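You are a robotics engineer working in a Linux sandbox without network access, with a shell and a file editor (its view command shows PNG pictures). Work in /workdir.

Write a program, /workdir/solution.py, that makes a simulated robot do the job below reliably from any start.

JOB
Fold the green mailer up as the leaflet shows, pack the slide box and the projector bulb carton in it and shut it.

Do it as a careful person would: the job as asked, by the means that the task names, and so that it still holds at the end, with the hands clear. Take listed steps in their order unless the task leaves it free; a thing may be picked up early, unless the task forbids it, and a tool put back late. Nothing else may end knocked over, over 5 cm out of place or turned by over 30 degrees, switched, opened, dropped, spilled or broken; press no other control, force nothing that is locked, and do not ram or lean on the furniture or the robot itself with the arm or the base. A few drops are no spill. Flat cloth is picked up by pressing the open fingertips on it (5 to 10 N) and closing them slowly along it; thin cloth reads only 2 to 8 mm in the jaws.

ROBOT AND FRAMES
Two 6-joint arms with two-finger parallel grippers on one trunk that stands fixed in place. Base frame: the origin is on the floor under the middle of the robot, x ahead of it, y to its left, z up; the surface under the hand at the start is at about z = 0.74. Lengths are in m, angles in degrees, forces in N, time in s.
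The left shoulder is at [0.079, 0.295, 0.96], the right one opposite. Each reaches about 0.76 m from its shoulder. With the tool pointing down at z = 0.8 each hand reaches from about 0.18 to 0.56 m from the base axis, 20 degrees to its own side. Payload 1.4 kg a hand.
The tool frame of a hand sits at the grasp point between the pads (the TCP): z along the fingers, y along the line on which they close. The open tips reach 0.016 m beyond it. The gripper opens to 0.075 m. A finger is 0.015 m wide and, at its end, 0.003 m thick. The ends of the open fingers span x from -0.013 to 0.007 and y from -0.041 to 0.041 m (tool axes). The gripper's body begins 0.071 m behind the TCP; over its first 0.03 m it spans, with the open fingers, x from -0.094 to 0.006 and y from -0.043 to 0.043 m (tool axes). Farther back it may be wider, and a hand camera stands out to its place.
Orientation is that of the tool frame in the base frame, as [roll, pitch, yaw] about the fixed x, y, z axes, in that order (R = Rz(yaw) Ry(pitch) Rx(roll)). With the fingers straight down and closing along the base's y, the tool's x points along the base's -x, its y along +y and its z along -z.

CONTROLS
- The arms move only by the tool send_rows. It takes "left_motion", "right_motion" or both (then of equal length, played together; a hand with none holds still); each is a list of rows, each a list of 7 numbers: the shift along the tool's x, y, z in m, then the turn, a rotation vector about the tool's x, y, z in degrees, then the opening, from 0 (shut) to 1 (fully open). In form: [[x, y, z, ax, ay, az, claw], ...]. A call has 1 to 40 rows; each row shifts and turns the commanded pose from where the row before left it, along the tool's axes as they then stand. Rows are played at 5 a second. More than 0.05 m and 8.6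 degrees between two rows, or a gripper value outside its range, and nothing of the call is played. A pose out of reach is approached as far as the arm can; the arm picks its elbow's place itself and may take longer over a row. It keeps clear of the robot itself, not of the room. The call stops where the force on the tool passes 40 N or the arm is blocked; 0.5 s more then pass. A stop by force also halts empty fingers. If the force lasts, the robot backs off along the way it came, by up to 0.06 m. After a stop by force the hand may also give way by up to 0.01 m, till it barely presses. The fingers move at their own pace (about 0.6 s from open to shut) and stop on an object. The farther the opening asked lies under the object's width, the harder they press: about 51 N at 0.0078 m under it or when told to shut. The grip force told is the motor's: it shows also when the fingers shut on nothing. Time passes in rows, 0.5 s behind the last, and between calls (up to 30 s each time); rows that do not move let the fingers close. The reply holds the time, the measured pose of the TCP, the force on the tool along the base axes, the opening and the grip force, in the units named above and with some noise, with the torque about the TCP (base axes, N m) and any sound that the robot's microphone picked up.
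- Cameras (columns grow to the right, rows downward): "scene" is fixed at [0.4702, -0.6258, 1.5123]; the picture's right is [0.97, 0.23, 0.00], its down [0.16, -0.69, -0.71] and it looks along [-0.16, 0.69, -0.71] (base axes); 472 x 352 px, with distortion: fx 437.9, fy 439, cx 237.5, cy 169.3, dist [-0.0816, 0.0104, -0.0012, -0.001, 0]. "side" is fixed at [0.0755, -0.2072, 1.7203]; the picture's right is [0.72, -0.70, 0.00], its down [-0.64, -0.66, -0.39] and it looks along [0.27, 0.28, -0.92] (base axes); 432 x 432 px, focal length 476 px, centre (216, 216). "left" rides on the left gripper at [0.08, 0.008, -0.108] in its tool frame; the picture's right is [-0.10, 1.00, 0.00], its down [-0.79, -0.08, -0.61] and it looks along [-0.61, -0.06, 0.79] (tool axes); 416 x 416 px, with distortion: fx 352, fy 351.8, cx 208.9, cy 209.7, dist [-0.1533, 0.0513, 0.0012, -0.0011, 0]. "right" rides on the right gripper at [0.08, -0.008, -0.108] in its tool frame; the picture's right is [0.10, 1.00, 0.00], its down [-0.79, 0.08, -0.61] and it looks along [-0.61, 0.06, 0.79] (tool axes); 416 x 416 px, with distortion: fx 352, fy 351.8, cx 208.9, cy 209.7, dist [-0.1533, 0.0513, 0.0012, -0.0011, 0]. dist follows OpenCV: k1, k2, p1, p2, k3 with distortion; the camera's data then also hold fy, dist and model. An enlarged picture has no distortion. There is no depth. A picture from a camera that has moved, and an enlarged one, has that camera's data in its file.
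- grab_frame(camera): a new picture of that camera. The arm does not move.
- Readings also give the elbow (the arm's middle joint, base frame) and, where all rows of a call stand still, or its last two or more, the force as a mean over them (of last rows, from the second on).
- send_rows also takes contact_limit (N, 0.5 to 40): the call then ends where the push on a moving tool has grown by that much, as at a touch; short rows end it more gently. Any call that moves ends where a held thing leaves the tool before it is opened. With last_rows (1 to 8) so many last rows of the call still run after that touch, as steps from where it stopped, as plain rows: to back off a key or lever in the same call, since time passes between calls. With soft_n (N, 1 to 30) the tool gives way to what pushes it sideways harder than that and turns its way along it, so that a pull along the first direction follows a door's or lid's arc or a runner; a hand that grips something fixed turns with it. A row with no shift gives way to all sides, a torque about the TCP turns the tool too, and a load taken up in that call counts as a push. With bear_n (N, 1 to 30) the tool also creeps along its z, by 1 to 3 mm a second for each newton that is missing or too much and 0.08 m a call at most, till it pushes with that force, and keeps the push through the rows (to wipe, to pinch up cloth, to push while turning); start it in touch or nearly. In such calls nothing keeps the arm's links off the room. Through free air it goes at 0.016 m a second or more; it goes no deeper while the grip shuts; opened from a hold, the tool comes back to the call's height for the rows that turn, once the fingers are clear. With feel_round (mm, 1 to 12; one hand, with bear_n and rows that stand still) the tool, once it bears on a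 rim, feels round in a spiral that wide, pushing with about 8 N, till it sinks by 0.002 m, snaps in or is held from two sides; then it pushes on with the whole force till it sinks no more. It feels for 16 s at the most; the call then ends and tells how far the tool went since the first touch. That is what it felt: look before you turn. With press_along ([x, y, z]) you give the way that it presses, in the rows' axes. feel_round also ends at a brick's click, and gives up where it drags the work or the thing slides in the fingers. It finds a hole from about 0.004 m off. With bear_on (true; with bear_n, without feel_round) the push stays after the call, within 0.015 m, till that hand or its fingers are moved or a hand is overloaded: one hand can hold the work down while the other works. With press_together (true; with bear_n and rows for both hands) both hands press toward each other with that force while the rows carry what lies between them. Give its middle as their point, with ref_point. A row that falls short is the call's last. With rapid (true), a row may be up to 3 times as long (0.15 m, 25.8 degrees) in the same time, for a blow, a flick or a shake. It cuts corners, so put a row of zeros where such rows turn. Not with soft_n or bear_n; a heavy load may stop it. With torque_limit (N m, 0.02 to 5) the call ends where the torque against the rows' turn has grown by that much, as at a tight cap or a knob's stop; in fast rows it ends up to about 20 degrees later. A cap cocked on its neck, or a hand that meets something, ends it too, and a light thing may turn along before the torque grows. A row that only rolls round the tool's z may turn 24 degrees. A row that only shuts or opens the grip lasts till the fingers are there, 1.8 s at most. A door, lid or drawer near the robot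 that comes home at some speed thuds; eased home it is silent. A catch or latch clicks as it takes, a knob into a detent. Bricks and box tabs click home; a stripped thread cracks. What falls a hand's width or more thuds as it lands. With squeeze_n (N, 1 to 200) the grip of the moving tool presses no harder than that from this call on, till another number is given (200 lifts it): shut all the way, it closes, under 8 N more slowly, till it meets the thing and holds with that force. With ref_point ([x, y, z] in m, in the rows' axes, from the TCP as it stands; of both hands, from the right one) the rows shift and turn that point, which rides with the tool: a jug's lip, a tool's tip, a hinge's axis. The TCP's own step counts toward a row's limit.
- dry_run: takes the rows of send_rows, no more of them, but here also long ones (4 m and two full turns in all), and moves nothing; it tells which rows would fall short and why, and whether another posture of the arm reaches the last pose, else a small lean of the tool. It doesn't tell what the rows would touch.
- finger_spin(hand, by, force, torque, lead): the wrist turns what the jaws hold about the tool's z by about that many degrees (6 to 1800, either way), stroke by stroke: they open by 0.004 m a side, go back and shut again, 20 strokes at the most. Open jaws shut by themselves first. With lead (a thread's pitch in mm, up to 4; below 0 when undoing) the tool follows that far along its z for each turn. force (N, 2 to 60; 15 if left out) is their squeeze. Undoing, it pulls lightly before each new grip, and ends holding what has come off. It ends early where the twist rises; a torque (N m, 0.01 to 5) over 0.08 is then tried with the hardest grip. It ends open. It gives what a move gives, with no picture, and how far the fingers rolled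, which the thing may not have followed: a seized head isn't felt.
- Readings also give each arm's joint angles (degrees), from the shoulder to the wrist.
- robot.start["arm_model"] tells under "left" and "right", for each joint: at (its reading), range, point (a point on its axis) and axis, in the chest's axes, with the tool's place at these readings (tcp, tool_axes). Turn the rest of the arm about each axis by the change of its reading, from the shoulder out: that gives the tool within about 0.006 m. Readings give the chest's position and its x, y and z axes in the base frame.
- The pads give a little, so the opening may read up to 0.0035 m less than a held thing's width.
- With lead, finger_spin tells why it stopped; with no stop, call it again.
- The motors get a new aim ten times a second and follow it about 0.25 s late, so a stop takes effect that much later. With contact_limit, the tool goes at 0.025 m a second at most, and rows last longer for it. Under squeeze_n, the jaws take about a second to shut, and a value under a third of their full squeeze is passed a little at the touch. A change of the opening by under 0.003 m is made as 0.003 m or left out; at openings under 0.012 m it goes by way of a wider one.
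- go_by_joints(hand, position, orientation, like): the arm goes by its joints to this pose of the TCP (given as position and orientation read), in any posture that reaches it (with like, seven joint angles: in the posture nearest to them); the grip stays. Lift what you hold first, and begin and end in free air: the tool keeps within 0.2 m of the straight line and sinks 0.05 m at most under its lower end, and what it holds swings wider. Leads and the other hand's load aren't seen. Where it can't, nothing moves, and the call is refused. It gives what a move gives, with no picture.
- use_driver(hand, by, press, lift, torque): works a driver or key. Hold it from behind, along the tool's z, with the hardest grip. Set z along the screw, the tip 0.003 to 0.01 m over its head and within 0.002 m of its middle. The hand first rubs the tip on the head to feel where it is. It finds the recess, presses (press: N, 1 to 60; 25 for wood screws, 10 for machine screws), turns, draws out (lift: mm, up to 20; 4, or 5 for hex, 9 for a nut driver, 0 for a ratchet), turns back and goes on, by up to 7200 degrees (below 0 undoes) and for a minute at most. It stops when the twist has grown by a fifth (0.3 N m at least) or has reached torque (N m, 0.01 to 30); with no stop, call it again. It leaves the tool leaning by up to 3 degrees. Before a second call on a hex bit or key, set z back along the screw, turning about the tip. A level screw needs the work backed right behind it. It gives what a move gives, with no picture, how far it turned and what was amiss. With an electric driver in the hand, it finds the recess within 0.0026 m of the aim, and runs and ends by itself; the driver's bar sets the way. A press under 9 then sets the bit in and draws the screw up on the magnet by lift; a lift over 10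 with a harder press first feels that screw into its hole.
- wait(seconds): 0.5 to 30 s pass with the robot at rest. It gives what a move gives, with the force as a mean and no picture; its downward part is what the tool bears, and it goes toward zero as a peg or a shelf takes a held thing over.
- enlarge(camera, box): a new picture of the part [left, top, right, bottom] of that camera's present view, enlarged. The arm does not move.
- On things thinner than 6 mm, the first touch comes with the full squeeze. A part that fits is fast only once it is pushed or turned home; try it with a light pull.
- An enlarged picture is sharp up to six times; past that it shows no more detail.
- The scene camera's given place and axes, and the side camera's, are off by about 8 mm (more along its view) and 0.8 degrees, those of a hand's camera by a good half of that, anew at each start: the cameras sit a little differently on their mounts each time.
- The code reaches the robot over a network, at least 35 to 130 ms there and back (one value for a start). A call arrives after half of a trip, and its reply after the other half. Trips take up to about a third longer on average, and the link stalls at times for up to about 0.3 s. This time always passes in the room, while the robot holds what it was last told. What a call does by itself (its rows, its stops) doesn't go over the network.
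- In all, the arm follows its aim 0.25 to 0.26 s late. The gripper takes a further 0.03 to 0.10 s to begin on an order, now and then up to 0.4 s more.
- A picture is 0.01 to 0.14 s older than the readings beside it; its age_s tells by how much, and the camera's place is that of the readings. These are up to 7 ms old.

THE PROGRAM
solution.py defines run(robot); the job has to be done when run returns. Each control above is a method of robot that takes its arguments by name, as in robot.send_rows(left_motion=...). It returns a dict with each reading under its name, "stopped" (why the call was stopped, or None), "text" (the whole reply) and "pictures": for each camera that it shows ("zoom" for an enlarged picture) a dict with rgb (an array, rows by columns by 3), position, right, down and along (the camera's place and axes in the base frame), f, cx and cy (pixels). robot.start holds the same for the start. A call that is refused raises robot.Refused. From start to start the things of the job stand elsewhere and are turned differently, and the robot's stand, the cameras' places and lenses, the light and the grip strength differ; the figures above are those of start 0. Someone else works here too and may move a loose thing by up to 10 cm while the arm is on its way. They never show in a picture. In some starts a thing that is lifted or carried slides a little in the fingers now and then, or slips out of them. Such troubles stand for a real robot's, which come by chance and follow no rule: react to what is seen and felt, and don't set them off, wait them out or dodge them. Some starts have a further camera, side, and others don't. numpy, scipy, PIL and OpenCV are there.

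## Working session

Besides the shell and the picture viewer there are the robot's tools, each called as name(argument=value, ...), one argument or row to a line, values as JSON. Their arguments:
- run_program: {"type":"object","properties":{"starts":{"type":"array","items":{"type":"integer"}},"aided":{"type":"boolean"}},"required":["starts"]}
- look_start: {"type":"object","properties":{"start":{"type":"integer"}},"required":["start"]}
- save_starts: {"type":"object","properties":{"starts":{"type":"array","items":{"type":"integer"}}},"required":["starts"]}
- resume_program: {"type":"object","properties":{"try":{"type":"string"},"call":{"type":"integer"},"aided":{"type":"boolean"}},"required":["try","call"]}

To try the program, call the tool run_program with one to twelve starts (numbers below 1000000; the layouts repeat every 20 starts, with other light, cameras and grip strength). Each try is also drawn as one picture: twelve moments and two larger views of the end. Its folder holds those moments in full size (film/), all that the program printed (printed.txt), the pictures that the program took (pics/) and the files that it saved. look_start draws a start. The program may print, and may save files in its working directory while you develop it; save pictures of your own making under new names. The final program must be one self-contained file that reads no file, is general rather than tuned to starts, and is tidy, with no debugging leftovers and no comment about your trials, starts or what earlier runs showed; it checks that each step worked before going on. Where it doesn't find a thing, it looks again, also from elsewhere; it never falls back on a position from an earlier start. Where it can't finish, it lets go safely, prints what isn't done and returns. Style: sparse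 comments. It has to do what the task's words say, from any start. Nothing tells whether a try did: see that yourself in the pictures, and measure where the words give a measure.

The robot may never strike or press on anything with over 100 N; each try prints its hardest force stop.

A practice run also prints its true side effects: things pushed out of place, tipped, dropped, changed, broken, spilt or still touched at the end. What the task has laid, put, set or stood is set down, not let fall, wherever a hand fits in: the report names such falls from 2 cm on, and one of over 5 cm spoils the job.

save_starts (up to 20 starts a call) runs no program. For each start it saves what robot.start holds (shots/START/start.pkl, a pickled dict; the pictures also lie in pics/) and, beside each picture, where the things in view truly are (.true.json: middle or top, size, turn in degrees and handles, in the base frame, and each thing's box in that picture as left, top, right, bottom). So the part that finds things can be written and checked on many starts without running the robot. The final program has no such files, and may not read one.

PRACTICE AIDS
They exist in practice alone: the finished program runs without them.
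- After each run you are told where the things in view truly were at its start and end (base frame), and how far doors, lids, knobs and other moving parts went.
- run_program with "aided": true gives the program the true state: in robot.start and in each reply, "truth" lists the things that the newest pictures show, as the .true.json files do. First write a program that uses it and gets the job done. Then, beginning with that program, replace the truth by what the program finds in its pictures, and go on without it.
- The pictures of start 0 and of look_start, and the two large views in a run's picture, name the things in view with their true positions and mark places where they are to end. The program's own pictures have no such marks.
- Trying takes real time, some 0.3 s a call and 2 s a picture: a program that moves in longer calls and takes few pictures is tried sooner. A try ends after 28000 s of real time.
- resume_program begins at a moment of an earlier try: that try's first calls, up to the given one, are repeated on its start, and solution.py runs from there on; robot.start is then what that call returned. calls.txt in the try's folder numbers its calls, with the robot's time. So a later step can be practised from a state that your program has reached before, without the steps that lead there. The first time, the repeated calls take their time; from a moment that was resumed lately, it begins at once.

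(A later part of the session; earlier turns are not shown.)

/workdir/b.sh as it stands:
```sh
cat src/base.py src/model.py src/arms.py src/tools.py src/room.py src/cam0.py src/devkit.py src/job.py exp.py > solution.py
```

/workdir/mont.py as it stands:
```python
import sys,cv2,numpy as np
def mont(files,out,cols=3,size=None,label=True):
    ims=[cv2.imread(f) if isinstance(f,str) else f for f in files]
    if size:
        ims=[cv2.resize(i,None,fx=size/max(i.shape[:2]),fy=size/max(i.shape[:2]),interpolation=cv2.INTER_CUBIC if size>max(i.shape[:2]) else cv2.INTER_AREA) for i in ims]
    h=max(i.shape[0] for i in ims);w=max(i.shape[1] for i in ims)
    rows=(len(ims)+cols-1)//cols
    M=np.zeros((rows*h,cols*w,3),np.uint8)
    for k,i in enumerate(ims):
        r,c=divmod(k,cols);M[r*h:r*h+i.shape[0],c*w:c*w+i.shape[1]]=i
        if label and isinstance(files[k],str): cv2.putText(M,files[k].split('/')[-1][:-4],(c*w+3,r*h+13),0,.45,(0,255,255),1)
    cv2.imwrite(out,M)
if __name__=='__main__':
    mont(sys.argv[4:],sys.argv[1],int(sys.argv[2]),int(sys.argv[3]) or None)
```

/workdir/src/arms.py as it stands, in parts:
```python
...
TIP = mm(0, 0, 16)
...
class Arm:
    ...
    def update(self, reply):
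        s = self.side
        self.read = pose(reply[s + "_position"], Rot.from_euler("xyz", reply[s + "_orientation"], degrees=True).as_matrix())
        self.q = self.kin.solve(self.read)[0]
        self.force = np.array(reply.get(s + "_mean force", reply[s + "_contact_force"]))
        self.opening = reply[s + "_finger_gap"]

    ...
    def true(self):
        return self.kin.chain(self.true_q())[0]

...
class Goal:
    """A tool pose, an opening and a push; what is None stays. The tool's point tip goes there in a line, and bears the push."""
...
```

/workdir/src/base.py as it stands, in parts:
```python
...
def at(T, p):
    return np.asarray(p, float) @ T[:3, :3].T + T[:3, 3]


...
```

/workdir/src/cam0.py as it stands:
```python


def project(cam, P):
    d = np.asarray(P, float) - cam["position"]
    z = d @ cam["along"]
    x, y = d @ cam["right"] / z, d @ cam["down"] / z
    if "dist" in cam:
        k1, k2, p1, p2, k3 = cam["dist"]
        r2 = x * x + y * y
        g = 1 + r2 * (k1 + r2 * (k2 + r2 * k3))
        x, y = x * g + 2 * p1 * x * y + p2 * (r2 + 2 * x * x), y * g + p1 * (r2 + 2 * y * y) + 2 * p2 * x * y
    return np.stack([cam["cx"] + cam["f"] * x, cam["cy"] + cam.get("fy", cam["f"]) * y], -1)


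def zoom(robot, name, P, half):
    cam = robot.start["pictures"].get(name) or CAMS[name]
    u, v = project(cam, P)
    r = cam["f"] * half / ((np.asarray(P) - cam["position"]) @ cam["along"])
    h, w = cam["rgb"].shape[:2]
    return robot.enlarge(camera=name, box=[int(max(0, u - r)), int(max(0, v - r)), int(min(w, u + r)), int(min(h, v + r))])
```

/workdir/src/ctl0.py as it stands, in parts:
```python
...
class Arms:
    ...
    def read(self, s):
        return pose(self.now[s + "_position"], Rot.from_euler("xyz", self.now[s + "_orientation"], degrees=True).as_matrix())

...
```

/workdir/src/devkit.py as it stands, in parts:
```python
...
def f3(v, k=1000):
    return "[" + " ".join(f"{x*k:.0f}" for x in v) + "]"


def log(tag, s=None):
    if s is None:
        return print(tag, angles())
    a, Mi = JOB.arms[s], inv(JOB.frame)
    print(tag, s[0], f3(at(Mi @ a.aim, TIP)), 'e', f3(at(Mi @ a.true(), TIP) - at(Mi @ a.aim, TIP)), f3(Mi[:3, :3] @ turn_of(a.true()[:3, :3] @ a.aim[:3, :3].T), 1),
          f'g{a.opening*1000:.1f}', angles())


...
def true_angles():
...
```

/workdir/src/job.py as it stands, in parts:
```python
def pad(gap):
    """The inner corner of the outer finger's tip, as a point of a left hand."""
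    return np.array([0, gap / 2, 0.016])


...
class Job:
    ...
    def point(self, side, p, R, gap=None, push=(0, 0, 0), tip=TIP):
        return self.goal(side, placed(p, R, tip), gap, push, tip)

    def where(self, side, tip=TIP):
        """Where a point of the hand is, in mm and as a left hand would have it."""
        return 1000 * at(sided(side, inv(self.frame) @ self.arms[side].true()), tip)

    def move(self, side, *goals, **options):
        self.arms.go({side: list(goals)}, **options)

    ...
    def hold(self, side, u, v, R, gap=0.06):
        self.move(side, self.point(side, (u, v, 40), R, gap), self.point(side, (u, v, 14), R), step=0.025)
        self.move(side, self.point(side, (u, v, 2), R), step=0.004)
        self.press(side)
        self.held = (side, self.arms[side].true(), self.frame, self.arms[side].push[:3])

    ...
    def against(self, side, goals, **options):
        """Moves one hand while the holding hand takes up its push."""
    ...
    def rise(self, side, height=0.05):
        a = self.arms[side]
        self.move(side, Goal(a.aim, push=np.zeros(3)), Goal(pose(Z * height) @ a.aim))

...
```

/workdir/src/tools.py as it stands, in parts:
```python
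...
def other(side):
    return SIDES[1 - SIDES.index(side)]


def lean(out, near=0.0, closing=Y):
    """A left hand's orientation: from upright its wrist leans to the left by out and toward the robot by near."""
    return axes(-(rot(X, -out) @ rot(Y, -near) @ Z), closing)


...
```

```bash
cd /workdir && cat runs/065_start18/printed.txt | tail -30; ls runs/065_start18/pics/*zoom.png | tail -8; python3 mont.py v/a.png 3 420 $(ls runs/065_start18/pics/*zoom.png | tail -6)
```

```text
pry1 r [-28 -183 2] e [2 -1 -2] [-0 -0 0] g61.7 Lbaea=97 Lfrea=97 Lliwi=-1 Rbaea=93 Rfrea=97 Rin=5 | [0.402, -0.011, 0.742] y-2 t0
pry2 r [-28 -179 18] e [-1 1 -3] [0 0 -0] g59.6 Lbaea=97 Lfrea=97 Lliwi=-1 Rbaea=93 Rfrea=97 Rin=31 | [0.402, -0.011, 0.742] y-2 t0
pry3 r [-28 -177 48] e [0 -1 -0] [-1 -0 1] g64.3 Lbaea=97 Lfrea=97 Lliwi=-1 Rbaea=93 Rfrea=97 Rin=12 | [0.402, -0.011, 0.742] y-2 t0
pry0 r [-28 -185 0] e [1 -2 -2] [-1 -0 0] g74.6 Lbaea=97 Lfrea=97 Lliwi=-1 Rbaea=93 Rfrea=97 Rin=12 | [0.402, -0.011, 0.742] y-2 t0
pry1 r [-28 -183 2] e [1 1 -1] [-0 -0 0] g62.3 Lbaea=97 Lfrea=97 Lliwi=-1 Rbaea=93 Rfrea=97 Rin=15 | [0.402, -0.013, 0.742] y-2 t0
pry2 r [-28 -179 18] e [-1 2 -3] [0 -0 -0] g58.8 Lbaea=97 Lfrea=97 Lliwi=-1 Rbaea=93 Rfrea=97 Rin=42 | [0.402, -0.013, 0.742] y-2 t0
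pry3 r [-29 -178 48] e [-1 -1 -0] [-0 -0 0] g64.1 Lbaea=97 Lfrea=97 Lliwi=-1 Rbaea=93 Rfrea=97 Rin=19 | [0.403, -0.012, 0.742] y-2 t0
== pry_right done at call 210, t=353
0 [0, 0, 19] [-1 0 -1] 1 [5, 3, 25] [-1 1 -1] 2 [10, 7, 31] [-2 1 -0] 3 [16, 9, 35] [-2 2 1] 4 [24, 11, 38] [-2 2 2] 5 [34, 11, 39] [-1 2 2] 6 [46, 11, 38] [-1 3 1] 7 [59, 9, 34] [-2 3 1] 8 [70, 8, 33] [1 3 2] 9 [81, 8, 32] [1 4 3] 10 [92, 7, 31] [0 4 -2] 11 [94, 12, 41] [0 6 1] 12 [94, 14, 61] [1 7 1] 13 [89, 13, 87] [1 1 -3] 14 [91, 12, 111] [0 -5 -3] 15 [89, 9, 116] [3 2 9] 16 [90, 9, 132] [4 2 9] time: 386.5
left_position: [0.3765, 0.0218, 0.7608]
left_orientation: [-164.8, -2.1, 179.8]
left_contact_force: [0.6, -0.6, 17.9]
left_wrist_torque: [-0.02, -0.04, -0.01]
left_finger_gap: 0.0
left_grip_force: 44.1
left_joint angles: [32.7, 48.6, 0.0, 89.3, 35.6, 76.1, 33.6]
left_elbow: [0.243, 0.182
closed r [-25 -80 10] e [6 11 8] [2 -2 0] g23.6 ba=64 fr=69 Lbaea=97 Lfrea=97 Rbaea=90 Rfrea=90 Rin=126 Rou=90 Rto=40 | [0.402, -0.012, 0.741] y-2 t0
time: 390.1
left_position: [0.3765, 0.0218, 0.7608]
left_orientation: [-164.9, -2.1, 179.8]
left_contact_force: [1.1, 0.7, 16.5]
left_mean force: [0.21, 0.4, 17.72]
left_wrist_torque: [-0.02, -0.02, 0.01]
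left_finger_gap: 0.0
left_grip_force: 44.3
left_joint angles: [32.7, 48.5, 0.0, 89.3, 35.6, 76.
squeezed r [-25 -80 10] e [5 4 6] [1 -1 0] g8.5 ba=64 fr=69 Lbaea=97 Lfrea=97 Rbaea=90 Rfrea=90 Rin=122 Rou=90 Rto=58 | [0.402, -0.012, 0.741] y-2 t0
left r [-24 -80 90] e [-1 1 -1] [0 0 0] g35.5 ba=64 fr=69 Lbaea=97 Lfrea=97 Rbaea=88 Rfrea=86 Rin=72 Rou=50 Rto=29 | [0.402, -0.012, 0.741] y-2 t0
== roll_right done at call 270, t=395
runs/065_start18/pics/253_zoom.png
runs/065_start18/pics/271_zoom.png
runs/065_start18/pics/282_zoom.png
runs/065_start18/pics/291_zoom.png
runs/065_start18/pics/298_zoom.png
runs/065_start18/pics/303_zoom.png
runs/065_start18/pics/309_zoom.png
runs/065_start18/pics/315_zoom.png
```

View /workdir/v/a.png

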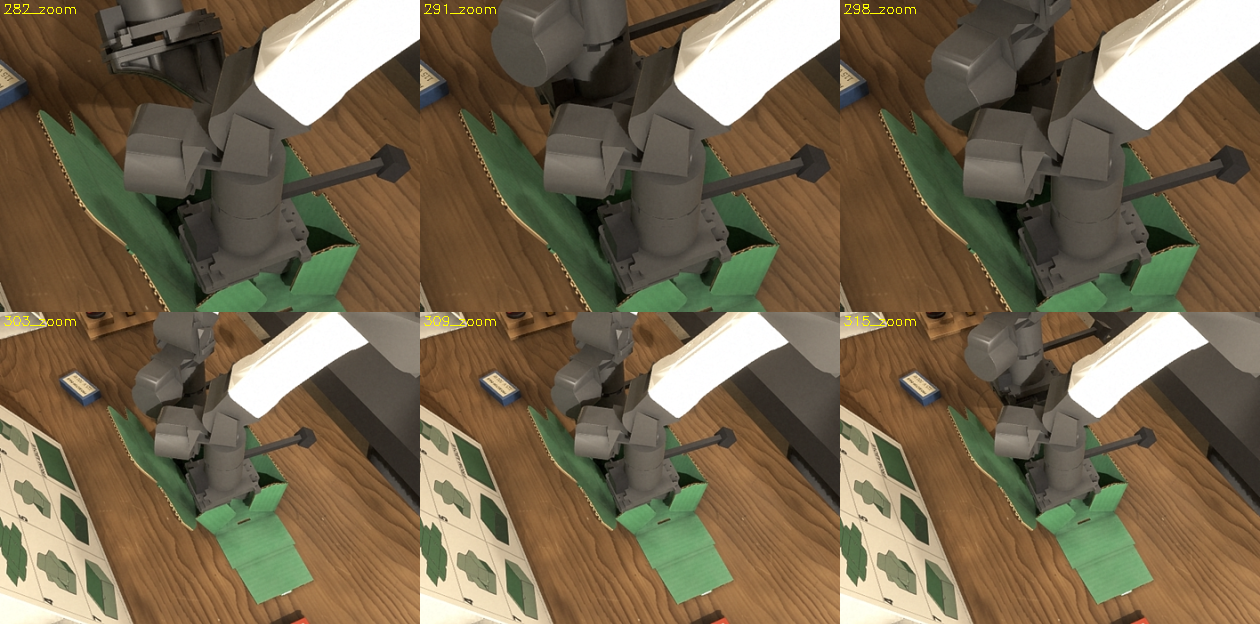

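```bash
cd /workdir && ls runs/065_start18/pics/*.png | tail -16 | xargs -n1 basename | tr '\n' ' '; python3 mont.py v/a.png 3 420 $(ls runs/065_start18/pics/3*{left,right,side}.png | sort | tail -9)
```

```text
293_side.png 295_side.png 297_side.png 298_zoom.png 300_side.png 301_left.png 302_right.png 303_zoom.png 306_side.png 307_left.png 308_right.png 309_zoom.png 312_side.png 313_left.png 314_right.png 315_zoom.png 
```

View /workdir/v/a.png

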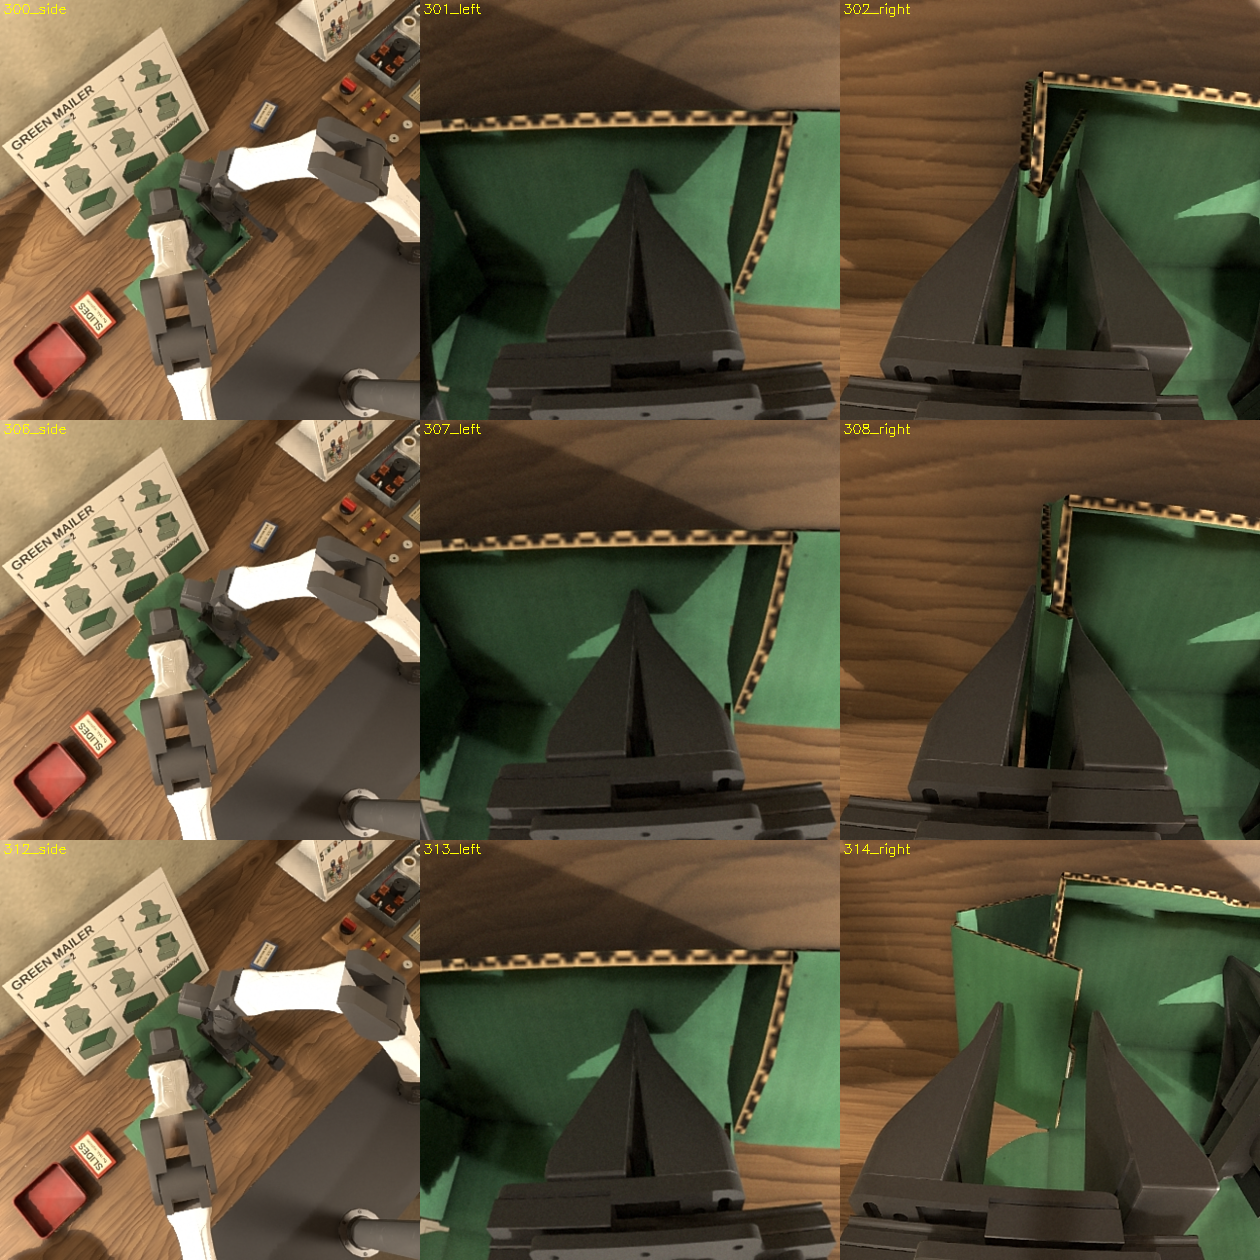

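```bash
cd /workdir
cat > exp.py <<'E'


def said():
    return [l for l in JOB.arms.now["text"].split("\n") if not l.startswith(("left_", "right_", "time", "chest"))]


def sideang(side):
    RB.grab_frame(camera=side)
    A = true_angles()
    return [round(A.get(f'{side} {n}', -99)) for n in ('outer', 'top', 'inner')] + [round(A.get(n, -99)) for n in ('front', 'back')]


def rolled(self, side="right"):
    holder = other(side)

    def finger(v, z, out, gap=0.0, push=(0, 0)):
        return self.point(side, (-25, v, z), lean(out), gap, (0, *push), pad(-gap))

    self.move(side, finger(235, 40, 40), finger(222, 5, 40))
    self.move(holder, self.point(holder, (-25, 120, 100), lean(10), 0), self.point(holder, (-25, 38, 90), lean(10)))
    self.hold(holder, -25, 38, lean(10), 0)
    path = []
    for a in range(5, 100, 10):
        r, c, s = np.interp(a, (5, 45, 95), (124, 112, 104)), np.cos(np.radians(a)), np.sin(np.radians(a))
        path.append(finger(83.3 + r * c, r * s - 4, 40, push=np.array([-s, c]) * min(a / 30, 1.3)))
    for a, out, gap in ((125, 32, 0), (145, 22, 0.02), (165, 12, 0.045), (180, 5, 0.06), (200, 0, 0.058), (220, 0, 0.048), (235, 0, 0.039)):
        c, s = np.cos(np.radians(a)), np.sin(np.radians(a))
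        r = np.interp(a, (180, 235), (43, 55))
        path.append(finger(78 + r * c + 3 * s, 65 + r * s - 3 * c, out, gap, np.array([-s, c]) * 2.5 * (a < 210)))
    self.against(side, path)
    self.move(side, finger(52, 25, 0, 0.035), finger(64, 28, 0, 0.023), finger(74, 30, 0, 0.012), step=0.004, rest=5, squeeze_n=20)
    print(sideang(side), said())


def seat(self, side="right"):
    for S, P in ((10, 15), (10, 25), (16, 30)):
        self.move(side, self.point(side, (-25, 80, 30), lean(0), 0), rest=6, squeeze_n=S)
        print(S, sideang(side), said())
        self.move(side, Goal(push=-P * Z), rest=6)
        print(S, P, sideang(side), said(), f3(self.where(side), 1), self.arms[side].opening, self.arms[side].force)
        self.move(side, Goal(push=0 * Z, gap=0.014), rest=3)
        print(sideang(side), said())


Job.rolled, Job.seat = rolled, seat
Job.STAGES = Job.STAGES[:-1] + ["rolled", "seat"]
E
sh b.sh
```

```text
(no output)
```

resume_program(
  try="065_start18",
  call=210,
  aided=true,
)

```text
start 18: the program ran to its end; ended at 400 s after 28 calls; force stops 0; side effects: ml box is still touched; ml box right side is still touched; ml box right inner is still touched; picture: runs/066_start18/film.png
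truly, at the start (base frame, m): green mailer middle [0.336, -0.103, 0.741], turned -91.0 degrees; slide box middle [0.49, 0.253, 0.749], turned -8.0 degrees; green mailer inside top [0.34, -0.103, 0.743], turned -91.0 degrees; projector bulb carton middle [0.543, -0.367, 0.749], turned -74.0 degrees; pump strainer middle [0.375, 0.65, 0.904], turned -90.0 degrees; pump housing middle [0.384, 0.642, 0.869], turned -90.0 degrees; pump gasket middle [0.375, 0.65, 0.841], turned -90.0 degrees; scrap tray middle [0.45, 0.415, 0.754], turned -90.0 degrees; worn impeller middle [0.27, 0.46, 0.753], turned -90.0 degrees; pump motor middle [0.375, 0.65, 0.828], turned -90.0 degrees; knurled panel nut middle [0.26, -0.551, 0.755], turned -90.0 degrees; knurled panel nut middle [0.26, -0.609, 0.755], turned -90.0 degrees; cartridge fuse middle [0.321, -0.58, 0.761], turned -90.0 degrees; cartridge fuse middle [0.369, -0.58, 0.761], turned -90.0 degrees; fuse parts board middle [0.35, -0.58, 0.752], turned -90.0 degrees; main plug middle [0.44, -0.58, 0.772], turned -90.0 degrees
truly, at the end (base frame, m): green mailer middle [0.402, -0.012, 0.741], turned -92.0 degrees; slide box middle [0.461, 0.286, 0.749], turned -1.0 degrees; green mailer inside top [0.406, -0.012, 0.743], turned -92.0 degrees; projector bulb carton middle [0.543, -0.367, 0.749], turned -74.0 degrees; green mailer right front ear middle [0.358, -0.091, 0.779], turned to 89.9 degrees (shut 90.0, open 0.0); green mailer right inner wall middle [0.4, -0.087, 0.779], turned to 119.8 degrees (shut 90.0, open 0.0); green mailer right outer wall middle [0.4, -0.095, 0.774], turned to 90.3 degrees (shut 90.0, open 0.0); green mailer right wall top middle [0.4, -0.092, 0.809], turned to 54.1 degrees (shut 90.0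, open 0.0); green mailer left front ear middle [0.363, 0.066, 0.779], turned to 97.3 degrees (shut 90.0, open 0.0); green mailer front wall middle [0.339, -0.01, 0.771], turned to 68.3 degrees (shut 90.0, open 0.0); green mailer right back ear middle [0.445, -0.094, 0.779], turned to 90.0 degrees (shut 90.0, open 0.0); green mailer left back ear middle [0.45, 0.063, 0.779], turned to 97.0 degrees (shut 90.0, open 0.0); green mailer left outer wall middle [0.406, 0.104, 0.742], turned to 0.1 degrees (shut 90.0, open 0.0); green mailer back wall middle [0.468, -0.014, 0.771], turned to 63.7 degrees (shut 90.0, open 0.0); green mailer left wall top middle [0.407, 0.139, 0.742], turned to -0.0 degrees (shut 90.0, open 0.0); green mailer right lid wing middle [0.502, -0.111, 0.844], turned to 0.1 degrees (shut 90.0, open 0.0)
truly, parts that move: green mailer left back ear turns from 90 (shut) to 0 (open) degrees: 97.2 at the start, 97 to 97.2 on the way, 97 at the end; green mailer left front ear turns from 90 (shut) to 0 (open) degrees: 97.5 at the start, 97.3 to 97.5 on the way, 97.3 at the end; green mailer left outer wall turns from 90 (shut) to 0 (open) degrees: 0 at the start, 0 to 0.2 on the way, 0.1 at the end; green mailer back wall turns from 90 (shut) to 0 (open) degrees: 61.2 at the start, 61.2 to 63.7 on the way, 63.7 at the end; green mailer front wall turns from 90 (shut) to 0 (open) degrees: 68.6 at the start, 68.3 to 69.6 on the way, 68.3 at the end; green mailer left wall top turns from 90 (shut) to 0 (open) degrees: -0.1 at the start, -0.1 to -0 on the way, -0 at the end; green mailer right inner wall turns from 90 (shut) to 0 (open) degrees: 0.6 at the start, 0.6 to 125.7 on the way, 119.8 at the end; green mailer right wall top turns from 90 (shut) to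 0 (open) degrees: -0.6 at the start, -0.6 to 59.9 on the way, 54.1 at the end
[90, 42, 125, 70, 64] ["right joints allow a turn about the tool's z of: [80.0, -90.0]", 'the right forearm leant on something, up to 5 N']
== rolled done at call 219, t=374
10 [90, 55, 122, 70, 64] ["right joints allow a turn about the tool's z of: [80.0, -90.0]"]
10 15 [90, 58, 122, 69, 64] ["right joints allow a turn about the tool's z of: [80.0, -40.0]"] [-19 75 23] 0.0084 [0.67 1.91 9.41]
[90, 54, 120, 69, 64] ["right joints allow a turn about the tool's z of: [80.0, -90.0]"]
10 [90, 57, 121, 69, 64] ["right joints allow a turn about the tool's z of: [80.0, -90.0]"]
10 25 [90, 58, 121, 69, 64] ["right joints allow a turn about the tool's z of: [80.0, -50.0]"] [-19 75 3] 0.0086 [-0.3   2.18 10.45]
[90, 53, 120, 69, 64] ["right joints allow a turn about the tool's z of: [80.0, -90.0]"]
16 [90, 59, 121, 69, 64] ["right joints allow a turn about the tool's z of: [80.0, -90.0]"]
16 30 [90, 60, 120, 68, 64] ["right joints allow a turn about the tool's z of: [80.0, -160.0]"] [-19 74 7] 0.009 [ 0.47  2.94 16.92]
[90, 54, 120, 68, 64] ["right joints allow a turn about the tool's z of: [80.0, -90.0]"]
== seat done at call 238, t=400
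```

```bash
cd /workdir && cat > exp.py <<'E'


def said():
    return [l for l in JOB.arms.now["text"].split("\n") if not l.startswith(("left_", "right_", "time", "chest")) and 'joints allow' not in l]


def sideang(side):
    s = said()
    RB.grab_frame(camera='side')
    A = true_angles()
    if f'{side} top' not in A:
        RB.grab_frame(camera=side)
        A.update(true_angles())
    return ' '.join(str(round(A.get(f'{side} {n}', -99))) for n in ('outer', 'top', 'inner')) + (str(s) if s else '')


def lifted(self, side="right"):
    holder = other(side)

    def finger(v, z, push=(0, 0)):
        return self.point(side, (-10, v, z), lean(6), 0.05, (0, *push), pad(0.05))

    self.move(side, finger(228, 90), finger(228, 15))
    self.rise(holder, 0.09)
    self.move(holder, self.point(holder, (-25, 38, 90), lean(10), 0))
    self.hold(holder, -25, 38, lean(10), 0)
    self.move(side, finger(228, -1.5, (0, -1.5)), finger(218, -1.5, (-3.5, -1)), step=0.004)
    log('edge', side)
    for v, z, n in ((217.5, 12, 3), (215, 25, 2.5), (212, 36, 2), (204, 53, 1.5), (194, 68, 1.2), (175, 88, 1), (155, 104, 1)):
        self.against(side, [finger(v, z - 3, (-n, 0.5))], step=0.01)
        print(sideang(side), f3(at(self.arms[side].true(), TIP) - at(self.arms[side].aim, TIP)), end=' | ')
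    self.against(side, [finger(200, 100), finger(235, 90)])
    print(sideang(side))


def rolled(self, side="right"):
    def finger(v, z, out, gap=0.0, push=(0, 0)):
        return self.point(side, (-25, v, z), lean(out), gap, (0, *push), pad(-gap))

    self.move(side, finger(240, 40, 40), finger(222, 10, 40))
    path = []
    for a in range(15, 100, 20):
        r, c, s = np.interp(a, (5, 45, 95), (124, 112, 104)), np.cos(np.radians(a)), np.sin(np.radians(a))
        path.append(finger(83.3 + r * c, r * s - 4, 40, push=np.array([-s, c]) * min(a / 30, 1.3)))
    for a, out, gap in ((125, 32, 0), (145, 22, 0.02), (165, 12, 0.045), (180, 5, 0.06), (200, 0, 0.058), (220, 0, 0.048), (235, 0, 0.039)):
        c, s = np.cos(np.radians(a)), np.sin(np.radians(a))
        r = np.interp(a, (180, 235), (43, 55))
        path.append(finger(78 + r * c + 3 * s, 65 + r * s - 3 * c, out, gap, np.array([-s, c]) * 2.5 * (a < 210)))
    for g in path:
        self.against(side, [g])
        print(sideang(side), end=' | ')
    self.move(side, finger(50, 12, 0, 0.035), finger(62, 10, 0, 0.023), finger(75, 10, 0, 0.01), step=0.004, rest=4, squeeze_n=20)
    print(sideang(side))
    self.move(side, Goal(gap=0), rest=5)
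    print(sideang(side))


Job.rolled, Job.lifted = rolled, lifted
Job.STAGES = Job.STAGES[:-2] + ["lifted", "rolled"]
E
sh b.sh
```

```text
(no output)
```

resume_program(
  try="064_start18",
  call=186,
  aided=true,
)

```text
start 18: the program ran to its end; ended at 362 s after 54 calls; force stops 0; side effects: ml box is still touched; ml box right front ear is still touched; picture: runs/067_start18/film.png
truly, at the start (base frame, m): green mailer middle [0.336, -0.103, 0.741], turned -91.0 degrees; slide box middle [0.49, 0.253, 0.749], turned -8.0 degrees; green mailer inside top [0.34, -0.103, 0.743], turned -91.0 degrees; projector bulb carton middle [0.543, -0.367, 0.749], turned -74.0 degrees; pump strainer middle [0.375, 0.65, 0.904], turned -90.0 degrees; pump housing middle [0.384, 0.642, 0.869], turned -90.0 degrees; pump gasket middle [0.375, 0.65, 0.841], turned -90.0 degrees; scrap tray middle [0.45, 0.415, 0.754], turned -90.0 degrees; worn impeller middle [0.27, 0.46, 0.753], turned -90.0 degrees; pump motor middle [0.375, 0.65, 0.828], turned -90.0 degrees; knurled panel nut middle [0.26, -0.551, 0.755], turned -90.0 degrees; knurled panel nut middle [0.26, -0.609, 0.755], turned -90.0 degrees; cartridge fuse middle [0.321, -0.58, 0.761], turned -90.0 degrees; cartridge fuse middle [0.369, -0.58, 0.761], turned -90.0 degrees; fuse parts board middle [0.35, -0.58, 0.752], turned -90.0 degrees; main plug middle [0.44, -0.58, 0.772], turned -90.0 degrees
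truly, at the end (base frame, m): green mailer middle [0.403, -0.009, 0.741], turned -91.0 degrees; slide box middle [0.461, 0.286, 0.749], turned -1.0 degrees; green mailer inside top [0.407, -0.009, 0.743], turned -91.0 degrees; projector bulb carton middle [0.543, -0.367, 0.749], turned -74.0 degrees; green mailer right front ear middle [0.359, -0.088, 0.779], turned to 88.8 degrees (shut 90.0, open 0.0); green mailer left front ear middle [0.363, 0.069, 0.779], turned to 97.5 degrees (shut 90.0, open 0.0); green mailer right outer wall middle [0.4, -0.125, 0.741], turned to -0.0 degrees (shut 90.0, open 0.0); green mailer front wall middle [0.34, -0.008, 0.772], turned to 69.0 degrees (shut 90.0, open 0.0); green mailer right back ear middle [0.447, -0.091, 0.78], turned to 87.5 degrees (shut 90.0, open 0.0); green mailer right wall top middle [0.399, -0.161, 0.742], turned to 0.5 degrees (shut 90.0, open 0.0); green mailer left back ear middle [0.451, 0.067, 0.779], turned to 97.1 degrees (shut 90.0, open 0.0); green mailer left outer wall middle [0.406, 0.107, 0.742], turned to 0.1 degrees (shut 90.0, open 0.0); green mailer back wall middle [0.47, -0.011, 0.77], turned to 61.7 degrees (shut 90.0, open 0.0); green mailer right inner wall middle [0.398, -0.196, 0.742], turned to 0.6 degrees (shut 90.0, open 0.0); green mailer left wall top middle [0.407, 0.143, 0.742], turned to -0.1 degrees (shut 90.0, open 0.0); green mailer right lid wing middle [0.507, -0.108, 0.842], turned to 0.1 degrees (shut 90.0, open 0.0)
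truly, parts that move: green mailer left back ear turns from 90 (shut) to 0 (open) degrees: 97.2 at the start, 97.1 to 97.2 on the way, 97.1 at the end; green mailer left front ear turns from 90 (shut) to 0 (open) degrees: 97.5 at the start, 97.5 to 97.5 on the way, 97.5 at the end; green mailer left outer wall turns from 90 (shut) to 0 (open) degrees: 0 at the start, 0 to 0.1 on the way, 0.1 at the end; green mailer back wall turns from 90 (shut) to 0 (open) degrees: 61.2 at the start, 61.2 to 61.7 on the way, 61.7 at the end; green mailer front wall turns from 90 (shut) to 0 (open) degrees: 68.6 at the start, 68.6 to 69 on the way, 69 at the end; green mailer left wall top turns from 90 (shut) to 0 (open) degrees: -0.1 at the start, -0.1 to -0.1 on the way, -0.1 at the end; green mailer right inner wall turns from 90 (shut) to 0 (open) degrees: 0.6 at the start, 0.5 to 3.6 on the way, 0.6 at the end; green mailer right wall top turns from 90 (shut) to 0 (open) degrees: -0.6 at the start, -0.6 to 4 on the way, 0.5 at the end
edge r [-10 -193 1] e [-0 4 -0] [1 0 0] g50.2 ba=61 fr=69 Lbaea=97 Lfrea=98 Rbaea=93 Rfrea=97 | [0.402, -0.009, 0.741] y-2 t0
3 2 1 [-0 4 0] | 6 4 4 [-0 3 0] | 0 1 1 [3 7 2] | 0 1 1 [2 7 1] | 0 1 1 [1 7 1] | 0 1 1 [1 6 1] | 0 1 1 [2 8 3] | 0 1 1
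== lifted done at call 210, t=338
0 1 1 | 0 1 1 | 0 1 1 | 0 1 1 | 0 0 -99 | 0 0 -99 | 0 0 -99 | 0 0 1 | 0 0 1 | 0 0 1 | 0 0 1 | 0 0 1['the right forearm leant on something, up to 6 N'] | 0 0 1['the right forearm leant on something, up to 5 N']
0 0 1
== rolled done at call 240, t=362
```

```bash
cd /workdir && cat > exp.py <<'E'


def said():
    return [l for l in JOB.arms.now["text"].split("\n") if not l.startswith(("left_", "right_", "time", "chest")) and 'joints allow' not in l]


def sideang(side):
    s = said()
    RB.grab_frame(camera='side')
    A = true_angles()
    if f'{side} top' not in A:
        RB.grab_frame(camera=side)
        A.update(true_angles())
    return ' '.join(str(round(A.get(f'{side} {n}', -99))) for n in ('outer', 'top', 'inner')) + (str(s) if s else '')


def raised(self, side="right"):
    holder = other(side)

    def finger(v, z, out, gap=0.0, push=(0, 0)):
        return self.point(side, (-25, v, z), lean(out), gap, (0, *push), pad(-gap))

    self.move(side, finger(235, 40, 40), finger(222, 5, 40))
    self.move(holder, self.point(holder, (-25, 120, 100), lean(15), 0), self.point(holder, (-25, 38, 90), lean(15)))
    self.hold(holder, -25, 38, lean(15), 0)
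    path = []
    for a in range(5, 90, 10):
        r, c, s = np.interp(a, (5, 45, 85), (124, 105, 86)), np.cos(np.radians(a)), np.sin(np.radians(a))
        path.append(finger(83.3 + r * c, r * s - 4, 40, push=np.array([-s, c]) * min(a / 30, 1.3)))
    self.against(side, path)
    print(sideang(side))


def rolled(self, side="right"):
    def finger(v, z, out, gap=0.0, push=(0, 0)):
        return self.point(side, (-25, v, z), lean(out), gap, (0, *push), pad(-gap))

    for v, z, f in ((76, 83, (-2, 0)), (70, 83, (-4, -1)), (66, 81, (-5, -2)), (62, 77, (-5, -3)), (59, 72, (-4, -3.5)), (57, 65, (-2, -4)), (55, 55, (0, -3))):
        self.against(side, [finger(v, z, 35, 0, f)])
        print(sideang(side), f3(self.where(side), 1), end=' | ')


Job.rolled, Job.raised = rolled, raised
Job.STAGES = Job.STAGES[:-1] + ["raised", "rolled"]
E
sh b.sh
```

```text
(no output)
```

resume_program(
  try="065_start18",
  call=210,
  aided=true,
)

```text
start 18: the program ran to its end; ended at 376 s after 23 calls; force stops 0; side effects: ml box is still touched; ml box right inner is still touched; picture: runs/068_start18/film.png
truly, at the start (base frame, m): green mailer middle [0.336, -0.103, 0.741], turned -91.0 degrees; slide box middle [0.49, 0.253, 0.749], turned -8.0 degrees; green mailer inside top [0.34, -0.103, 0.743], turned -91.0 degrees; projector bulb carton middle [0.543, -0.367, 0.749], turned -74.0 degrees; pump strainer middle [0.375, 0.65, 0.904], turned -90.0 degrees; pump housing middle [0.384, 0.642, 0.869], turned -90.0 degrees; pump gasket middle [0.375, 0.65, 0.841], turned -90.0 degrees; scrap tray middle [0.45, 0.415, 0.754], turned -90.0 degrees; worn impeller middle [0.27, 0.46, 0.753], turned -90.0 degrees; pump motor middle [0.375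, 0.65, 0.828], turned -90.0 degrees; knurled panel nut middle [0.26, -0.551, 0.755], turned -90.0 degrees; knurled panel nut middle [0.26, -0.609, 0.755], turned -90.0 degrees; cartridge fuse middle [0.321, -0.58, 0.761], turned -90.0 degrees; cartridge fuse middle [0.369, -0.58, 0.761], turned -90.0 degrees; fuse parts board middle [0.35, -0.58, 0.752], turned -90.0 degrees; main plug middle [0.44, -0.58, 0.772], turned -90.0 degrees
truly, at the end (base frame, m): green mailer middle [0.403, -0.012, 0.741], turned -92.0 degrees; slide box middle [0.461, 0.286, 0.749], turned -1.0 degrees; green mailer inside top [0.407, -0.012, 0.743], turned -92.0 degrees; projector bulb carton middle [0.543, -0.367, 0.749], turned -74.0 degrees; green mailer right wall top middle [0.4, -0.084, 0.807], turned to 64.5 degrees (shut 90.0, open 0.0); green mailer right inner wall middle [0.401, -0.053, 0.794], turned to 46.2 degrees (shut 90.0, open 0.0); green mailer right front ear middle [0.357, -0.083, 0.778], turned to 109.5 degrees (shut 90.0, open 0.0); green mailer left front ear middle [0.363, 0.068, 0.779], turned to 93.2 degrees (shut 90.0, open 0.0); green mailer right outer wall middle [0.4, -0.092, 0.774], turned to 96.7 degrees (shut 90.0, open 0.0); green mailer front wall middle [0.339, -0.01, 0.771], turned to 68.6 degrees (shut 90.0, open 0.0); green mailer right back ear middle [0.446, -0.087, 0.779], turned to 105.4 degrees (shut 90.0, open 0.0); green mailer left back ear middle [0.45, 0.065, 0.779], turned to 93.6 degrees (shut 90.0, open 0.0); green mailer left outer wall middle [0.406, 0.104, 0.742], turned to 0.2 degrees (shut 90.0, open 0.0); green mailer back wall middle [0.468, -0.014, 0.771], turned to 63.6 degrees (shut 90.0, open 0.0); green mailer left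 wall top middle [0.407, 0.14, 0.742], turned to -0.0 degrees (shut 90.0, open 0.0); green mailer right lid wing middle [0.502, -0.111, 0.844], turned to 0.1 degrees (shut 90.0, open 0.0)
truly, parts that move: green mailer right inner wall turns from 90 (shut) to 0 (open) degrees: 19.2 at the start, 19.2 to 47.6 on the way, 46.2 at the end; green mailer right wall top turns from 90 (shut) to 0 (open) degrees: -0.2 at the start, -0.2 to 64.5 on the way, 64.5 at the end; green mailer right outer wall turns from 90 (shut) to 0 (open) degrees: 0 at the start, 0 to 99.7 on the way, 96.7 at the end; green mailer right front ear turns from 90 (shut) to 0 (open) degrees: 97.3 at the start, 97.3 to 122.4 on the way, 109.5 at the end; green mailer right back ear turns from 90 (shut) to 0 (open) degrees: 92.7 at the start, 92.7 to 113 on the way, 105.4 at the end; green mailer left inner wall turns from 90 (shut) to 0 (open) degrees: 0 at the start, 0 to 0 on the way, 0 at the end; green mailer left wall top turns from 90 (shut) to 0 (open) degrees: -0 at the start, -0 to -0 on the way, -0 at the end; green mailer left front ear turns from 90 (shut) to 0 (open) degrees: 97.3 at the start, 93.2 to 97.3 on the way, 93.2 at the end
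78 5 26
== raised done at call 218, t=368
91 4 25 [-25 70 86] | 96 5 25 [-26 62 85] | 98 8 29 [-26 57 83] | 99 11 35 [-26 52 81] | 100 14 40 [-26 50 78] | 99 28 47 [-24 49 72] | 97 63 48 [-24 49 61] | == rolled done at call 233, t=376
```

```bash
cd /workdir && cat >> exp.py <<'E'


def tucked(self, side="right"):
    def finger(v, z, out, gap=0.0, push=(0, 0)):
        return self.point(side, (-25, v, z), lean(out), gap, (0, *push), pad(-gap))

    for v, z, out, gap, f in ((55, 52, 30, 0, (1, -3)), (48, 64, 15, 0, (0, -2)), (38, 72, 0, 0, (0, -1)), (36, 73, 0, 0.058, (0, -1)), (37, 50, 0, 0.056, (0.5, -1.5)), (41, 32, 0, 0.048, (0, 0)), (50, 18, 0, 0.038, (0, 0))):
        self.against(side, [finger(v, z, out, gap, f)], rest=3)
        print(sideang(side), f3(self.where(side), 1), end=' | ')
    self.move(side, finger(62, 14, 0, 0.023), step=0.004, rest=3, squeeze_n=20)
    print(sideang(side))
    self.move(side, finger(75, 14, 0, 0.01), step=0.004, rest=4)
    print(sideang(side))
    self.move(side, Goal(gap=0), rest=5)
    print(sideang(side))
    self.move(side, Goal(gap=0.03), rest=5)
    print(sideang(side))


Job.tucked = tucked
Job.STAGES = Job.STAGES + ["tucked"]
E
sh b.sh
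```

```text
(no output)
```

resume_program(
  try="068_start18",
  call=233,
  aided=true,
)

```text
start 18: the program ran to its end; ended at 397 s after 23 calls; force stops 0; side effects: ml box is still touched; ml box right roll is still touched; ml box right inner is still touched; picture: runs/069_start18/film.png
truly, at the start (base frame, m): green mailer middle [0.336, -0.103, 0.741], turned -91.0 degrees; slide box middle [0.49, 0.253, 0.749], turned -8.0 degrees; green mailer inside top [0.34, -0.103, 0.743], turned -91.0 degrees; projector bulb carton middle [0.543, -0.367, 0.749], turned -74.0 degrees; pump strainer middle [0.375, 0.65, 0.904], turned -90.0 degrees; pump housing middle [0.384, 0.642, 0.869], turned -90.0 degrees; pump gasket middle [0.375, 0.65, 0.841], turned -90.0 degrees; scrap tray middle [0.45, 0.415, 0.754], turned -90.0 degrees; worn impeller middle [0.27, 0.46, 0.753], turned -90.0 degrees; pump motor middle [0.375, 0.65, 0.828], turned -90.0 degrees; knurled panel nut middle [0.26, -0.551, 0.755], turned -90.0 degrees; knurled panel nut middle [0.26, -0.609, 0.755], turned -90.0 degrees; cartridge fuse middle [0.321, -0.58, 0.761], turned -90.0 degrees; cartridge fuse middle [0.369, -0.58, 0.761], turned -90.0 degrees; fuse parts board middle [0.35, -0.58, 0.752], turned -90.0 degrees; main plug middle [0.44, -0.58, 0.772], turned -90.0 degrees
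truly, at the end (base frame, m): green mailer middle [0.403, -0.012, 0.741], turned -92.0 degrees; slide box middle [0.461, 0.286, 0.749], turned -1.0 degrees; green mailer inside top [0.407, -0.012, 0.743], turned -92.0 degrees; projector bulb carton middle [0.543, -0.367, 0.749], turned -74.0 degrees; green mailer right inner wall middle [0.401, -0.06, 0.807], turned to -9.5 degrees (shut 90.0, open 0.0); green mailer right wall top middle [0.4, -0.095, 0.806], turned to 100.3 degrees (shut 90.0, open 0.0); green mailer left front ear middle [0.365, 0.068, 0.778], turned to 93.2 degrees (shut 90.0, open 0.0); green mailer right front ear middle [0.357, -0.078, 0.777], turned to 123.4 degrees (shut 90.0, open 0.0); green mailer front wall middle [0.34, -0.01, 0.772], turned to 70.8 degrees (shut 90.0, open 0.0); green mailer right outer wall middle [0.4, -0.097, 0.774], turned to 87.3 degrees (shut 90.0, open 0.0); green mailer left back ear middle [0.449, 0.065, 0.779], turned to 93.6 degrees (shut 90.0, open 0.0); green mailer left outer wall middle [0.406, 0.104, 0.742], turned to 0.2 degrees (shut 90.0, open 0.0); green mailer right back ear middle [0.447, -0.083, 0.778], turned to 116.7 degrees (shut 90.0, open 0.0); green mailer back wall middle [0.468, -0.014, 0.771], turned to 65.1 degrees (shut 90.0, open 0.0); green mailer left wall top middle [0.407, 0.14, 0.742], turned to -0.0 degrees (shut 90.0, open 0.0); green mailer right lid wing middle [0.5, -0.111, 0.845], turned to 0.1 degrees (shut 90.0, open 0.0)
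truly, parts that move: green mailer right inner wall turns from 90 (shut) to 0 (open) degrees: 19.2 at the start, -9.5 to 49.6 on the way, -9.5 at the end; green mailer right wall top turns from 90 (shut) to 0 (open) degrees: -0.2 at the start, -0.2 to 100.3 on the way, 100.3 at the end; green mailer right outer wall turns from 90 (shut) to 0 (open) degrees: 0 at the start, 0 to 99.7 on the way, 87.3 at the end; green mailer right front ear turns from 90 (shut) to 0 (open) degrees: 97.3 at the start, 94.1 to 133.5 on the way, 123.4 at the end; green mailer right back ear turns from 90 (shut) to 0 (open) degrees: 92.7 at the start, 92.7 to 127.5 on the way, 116.7 at the end; green mailer left inner wall turns from 90 (shut) to 0 (open) degrees: 0 at the start, 0 to 0 on the way, 0 at the end; green mailer left wall top turns from 90 (shut) to 0 (open) degrees: -0 at the start, -0 to -0 on the way, -0 at the end; green mailer left front ear turns from 90 (shut) to 0 (open) degrees: 97.3 at the start, 93.2 to 97.3 on the way, 93.2 at the end
93 71 50 [-23 51 57] | 88 68 42 [-26 48 62] | 92 54 35 [-26 40 70] | 73 63 41 [-25 64 71] | 73 68 41 [-24 65 66] | 74 71 36 [-26 65 65] | 76 77 27 [-25 68 64] | 80 85 16
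82 89 8
96 90 -1
88 99 -8
== tucked done at call 256, t=397
```

```bash
cd /workdir && python3 - <<'E'
s=open('exp.py').read()
i=s.index('def rolled')
s=s[:i]+'''def rolled(self, side="right"):
    def finger(v, z, out, gap=0.0, push=(0, 0)):
        return self.point(side, (-25, v, z), lean(out), gap, (0, *push), pad(-gap))

    self.against(side, [finger(84, 84, 15, 0.07, (-1.5, 0))], rest=3)
    for v, z, out, gap, f in ((76, 81, 15, 0.07, (-2, 0)), (68, 80, 15, 0.06, (-4, -2)), (64, 76, 12, 0.055, (-4, -4)), (61, 68, 10, 0.05, (-2, -5)), (58, 56, 8, 0.042, (0, -4)),
                              (55, 44, 4, 0.036, (1, -2)), (53, 30, 0, 0.034, (0, 0)), (58, 18, 0, 0.028, (0, 0))):
        self.against(side, [finger(v, z, out, gap, f)], rest=2)
        print(sideang(side), f3(self.where(side, pad(-gap)), 1), end=' | ')
    self.move(side, finger(66, 14, 0, 0.019), step=0.004, rest=3, squeeze_n=20)
    print(sideang(side))
    self.move(side, finger(75, 14, 0, 0.01), step=0.004, rest=4)
    print(sideang(side))
    self.move(side, Goal(gap=0), rest=5)
    print(sideang(side))
    self.move(side, Goal(gap=0.03), rest=5)
    print(sideang(side))


Job.rolled, Job.raised = rolled, raised
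Job.STAGES = Job.STAGES[:-1] + ["raised", "rolled"]
'''
open('exp.py','w').write(s)
E
sh b.sh
```

```text
(no output)
```

resume_program(
  try="068_start18",
  call=218,
  aided=true,
)

```text
start 18: the program ran to its end; ended at 395 s after 26 calls; force stops 0; side effects: ml box is still touched; ml box right inner is still touched; picture: runs/070_start18/film.png
truly, at the start (base frame, m): green mailer middle [0.336, -0.103, 0.741], turned -91.0 degrees; slide box middle [0.49, 0.253, 0.749], turned -8.0 degrees; green mailer inside top [0.34, -0.103, 0.743], turned -91.0 degrees; projector bulb carton middle [0.543, -0.367, 0.749], turned -74.0 degrees; pump strainer middle [0.375, 0.65, 0.904], turned -90.0 degrees; pump housing middle [0.384, 0.642, 0.869], turned -90.0 degrees; pump gasket middle [0.375, 0.65, 0.841], turned -90.0 degrees; scrap tray middle [0.45, 0.415, 0.754], turned -90.0 degrees; worn impeller middle [0.27, 0.46, 0.753], turned -90.0 degrees; pump motor middle [0.375, 0.65, 0.828], turned -90.0 degrees; knurled panel nut middle [0.26, -0.551, 0.755], turned -90.0 degrees; knurled panel nut middle [0.26, -0.609, 0.755], turned -90.0 degrees; cartridge fuse middle [0.321, -0.58, 0.761], turned -90.0 degrees; cartridge fuse middle [0.369, -0.58, 0.761], turned -90.0 degrees; fuse parts board middle [0.35, -0.58, 0.752], turned -90.0 degrees; main plug middle [0.44, -0.58, 0.772], turned -90.0 degrees
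truly, at the end (base frame, m): green mailer middle [0.403, -0.012, 0.741], turned -92.0 degrees; slide box middle [0.461, 0.286, 0.749], turned -1.0 degrees; green mailer inside top [0.407, -0.012, 0.743], turned -92.0 degrees; projector bulb carton middle [0.543, -0.367, 0.749], turned -74.0 degrees; green mailer right wall top middle [0.4, -0.079, 0.806], turned to 65.0 degrees (shut 90.0, open 0.0); green mailer right inner wall middle [0.401, -0.048, 0.793], turned to 39.8 degrees (shut 90.0, open 0.0); green mailer right front ear middle [0.355, -0.077, 0.777], turned to 126.9 degrees (shut 90.0, open 0.0); green mailer right outer wall middle [0.4, -0.089, 0.774], turned to 101.0 degrees (shut 90.0, open 0.0); green mailer left front ear middle [0.364, 0.068, 0.779], turned to 93.4 degrees (shut 90.0, open 0.0); green mailer front wall middle [0.34, -0.01, 0.772], turned to 69.3 degrees (shut 90.0, open 0.0); green mailer right back ear middle [0.447, -0.083, 0.778], turned to 116.8 degrees (shut 90.0, open 0.0); green mailer left back ear middle [0.45, 0.065, 0.779], turned to 93.8 degrees (shut 90.0, open 0.0); green mailer left outer wall middle [0.406, 0.104, 0.742], turned to 0.2 degrees (shut 90.0, open 0.0); green mailer back wall middle [0.468, -0.014, 0.771], turned to 64.3 degrees (shut 90.0, open 0.0); green mailer left wall top middle [0.407, 0.14, 0.742], turned to -0.0 degrees (shut 90.0, open 0.0); green mailer right lid wing middle [0.501, -0.111, 0.845], turned to 0.1 degrees (shut 90.0, open 0.0)
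truly, parts that move: green mailer right inner wall turns from 90 (shut) to 0 (open) degrees: 19.2 at the start, 19.2 to 41.5 on the way, 39.8 at the end; green mailer right wall top turns from 90 (shut) to 0 (open) degrees: -0.2 at the start, -0.2 to 67.2 on the way, 65 at the end; green mailer right outer wall turns from 90 (shut) to 0 (open) degrees: 0 at the start, 0 to 101.7 on the way, 101 at the end; green mailer right front ear turns from 90 (shut) to 0 (open) degrees: 97.3 at the start, 97.3 to 130.8 on the way, 126.9 at the end; green mailer right back ear turns from 90 (shut) to 0 (open) degrees: 92.7 at the start, 92.7 to 121.1 on the way, 116.8 at the end; green mailer left inner wall turns from 90 (shut) to 0 (open) degrees: 0 at the start, 0 to 0 on the way, 0 at the end; green mailer left wall top turns from 90 (shut) to 0 (open) degrees: -0 at the start, -0 to -0 on the way, -0 at the end; green mailer left front ear turns from 90 (shut) to 0 (open) degrees: 97.3 at the start, 93.4 to 97.3 on the way, 93.4 at the end
93 4 25 [-25 68 85] | 98 9 30 [-26 59 81] | 100 12 35 [-25 55 77] | 102 18 41 [-24 53 73] | 100 65 38 [-23 51 62] | 101 67 37 [-24 50 61] | 101 67 36 [-24 43 58] | 102 67 36 [-23 44 57] | 101 66 38
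100 65 40
100 64 42
101 65 40
== rolled done at call 244, t=395
```

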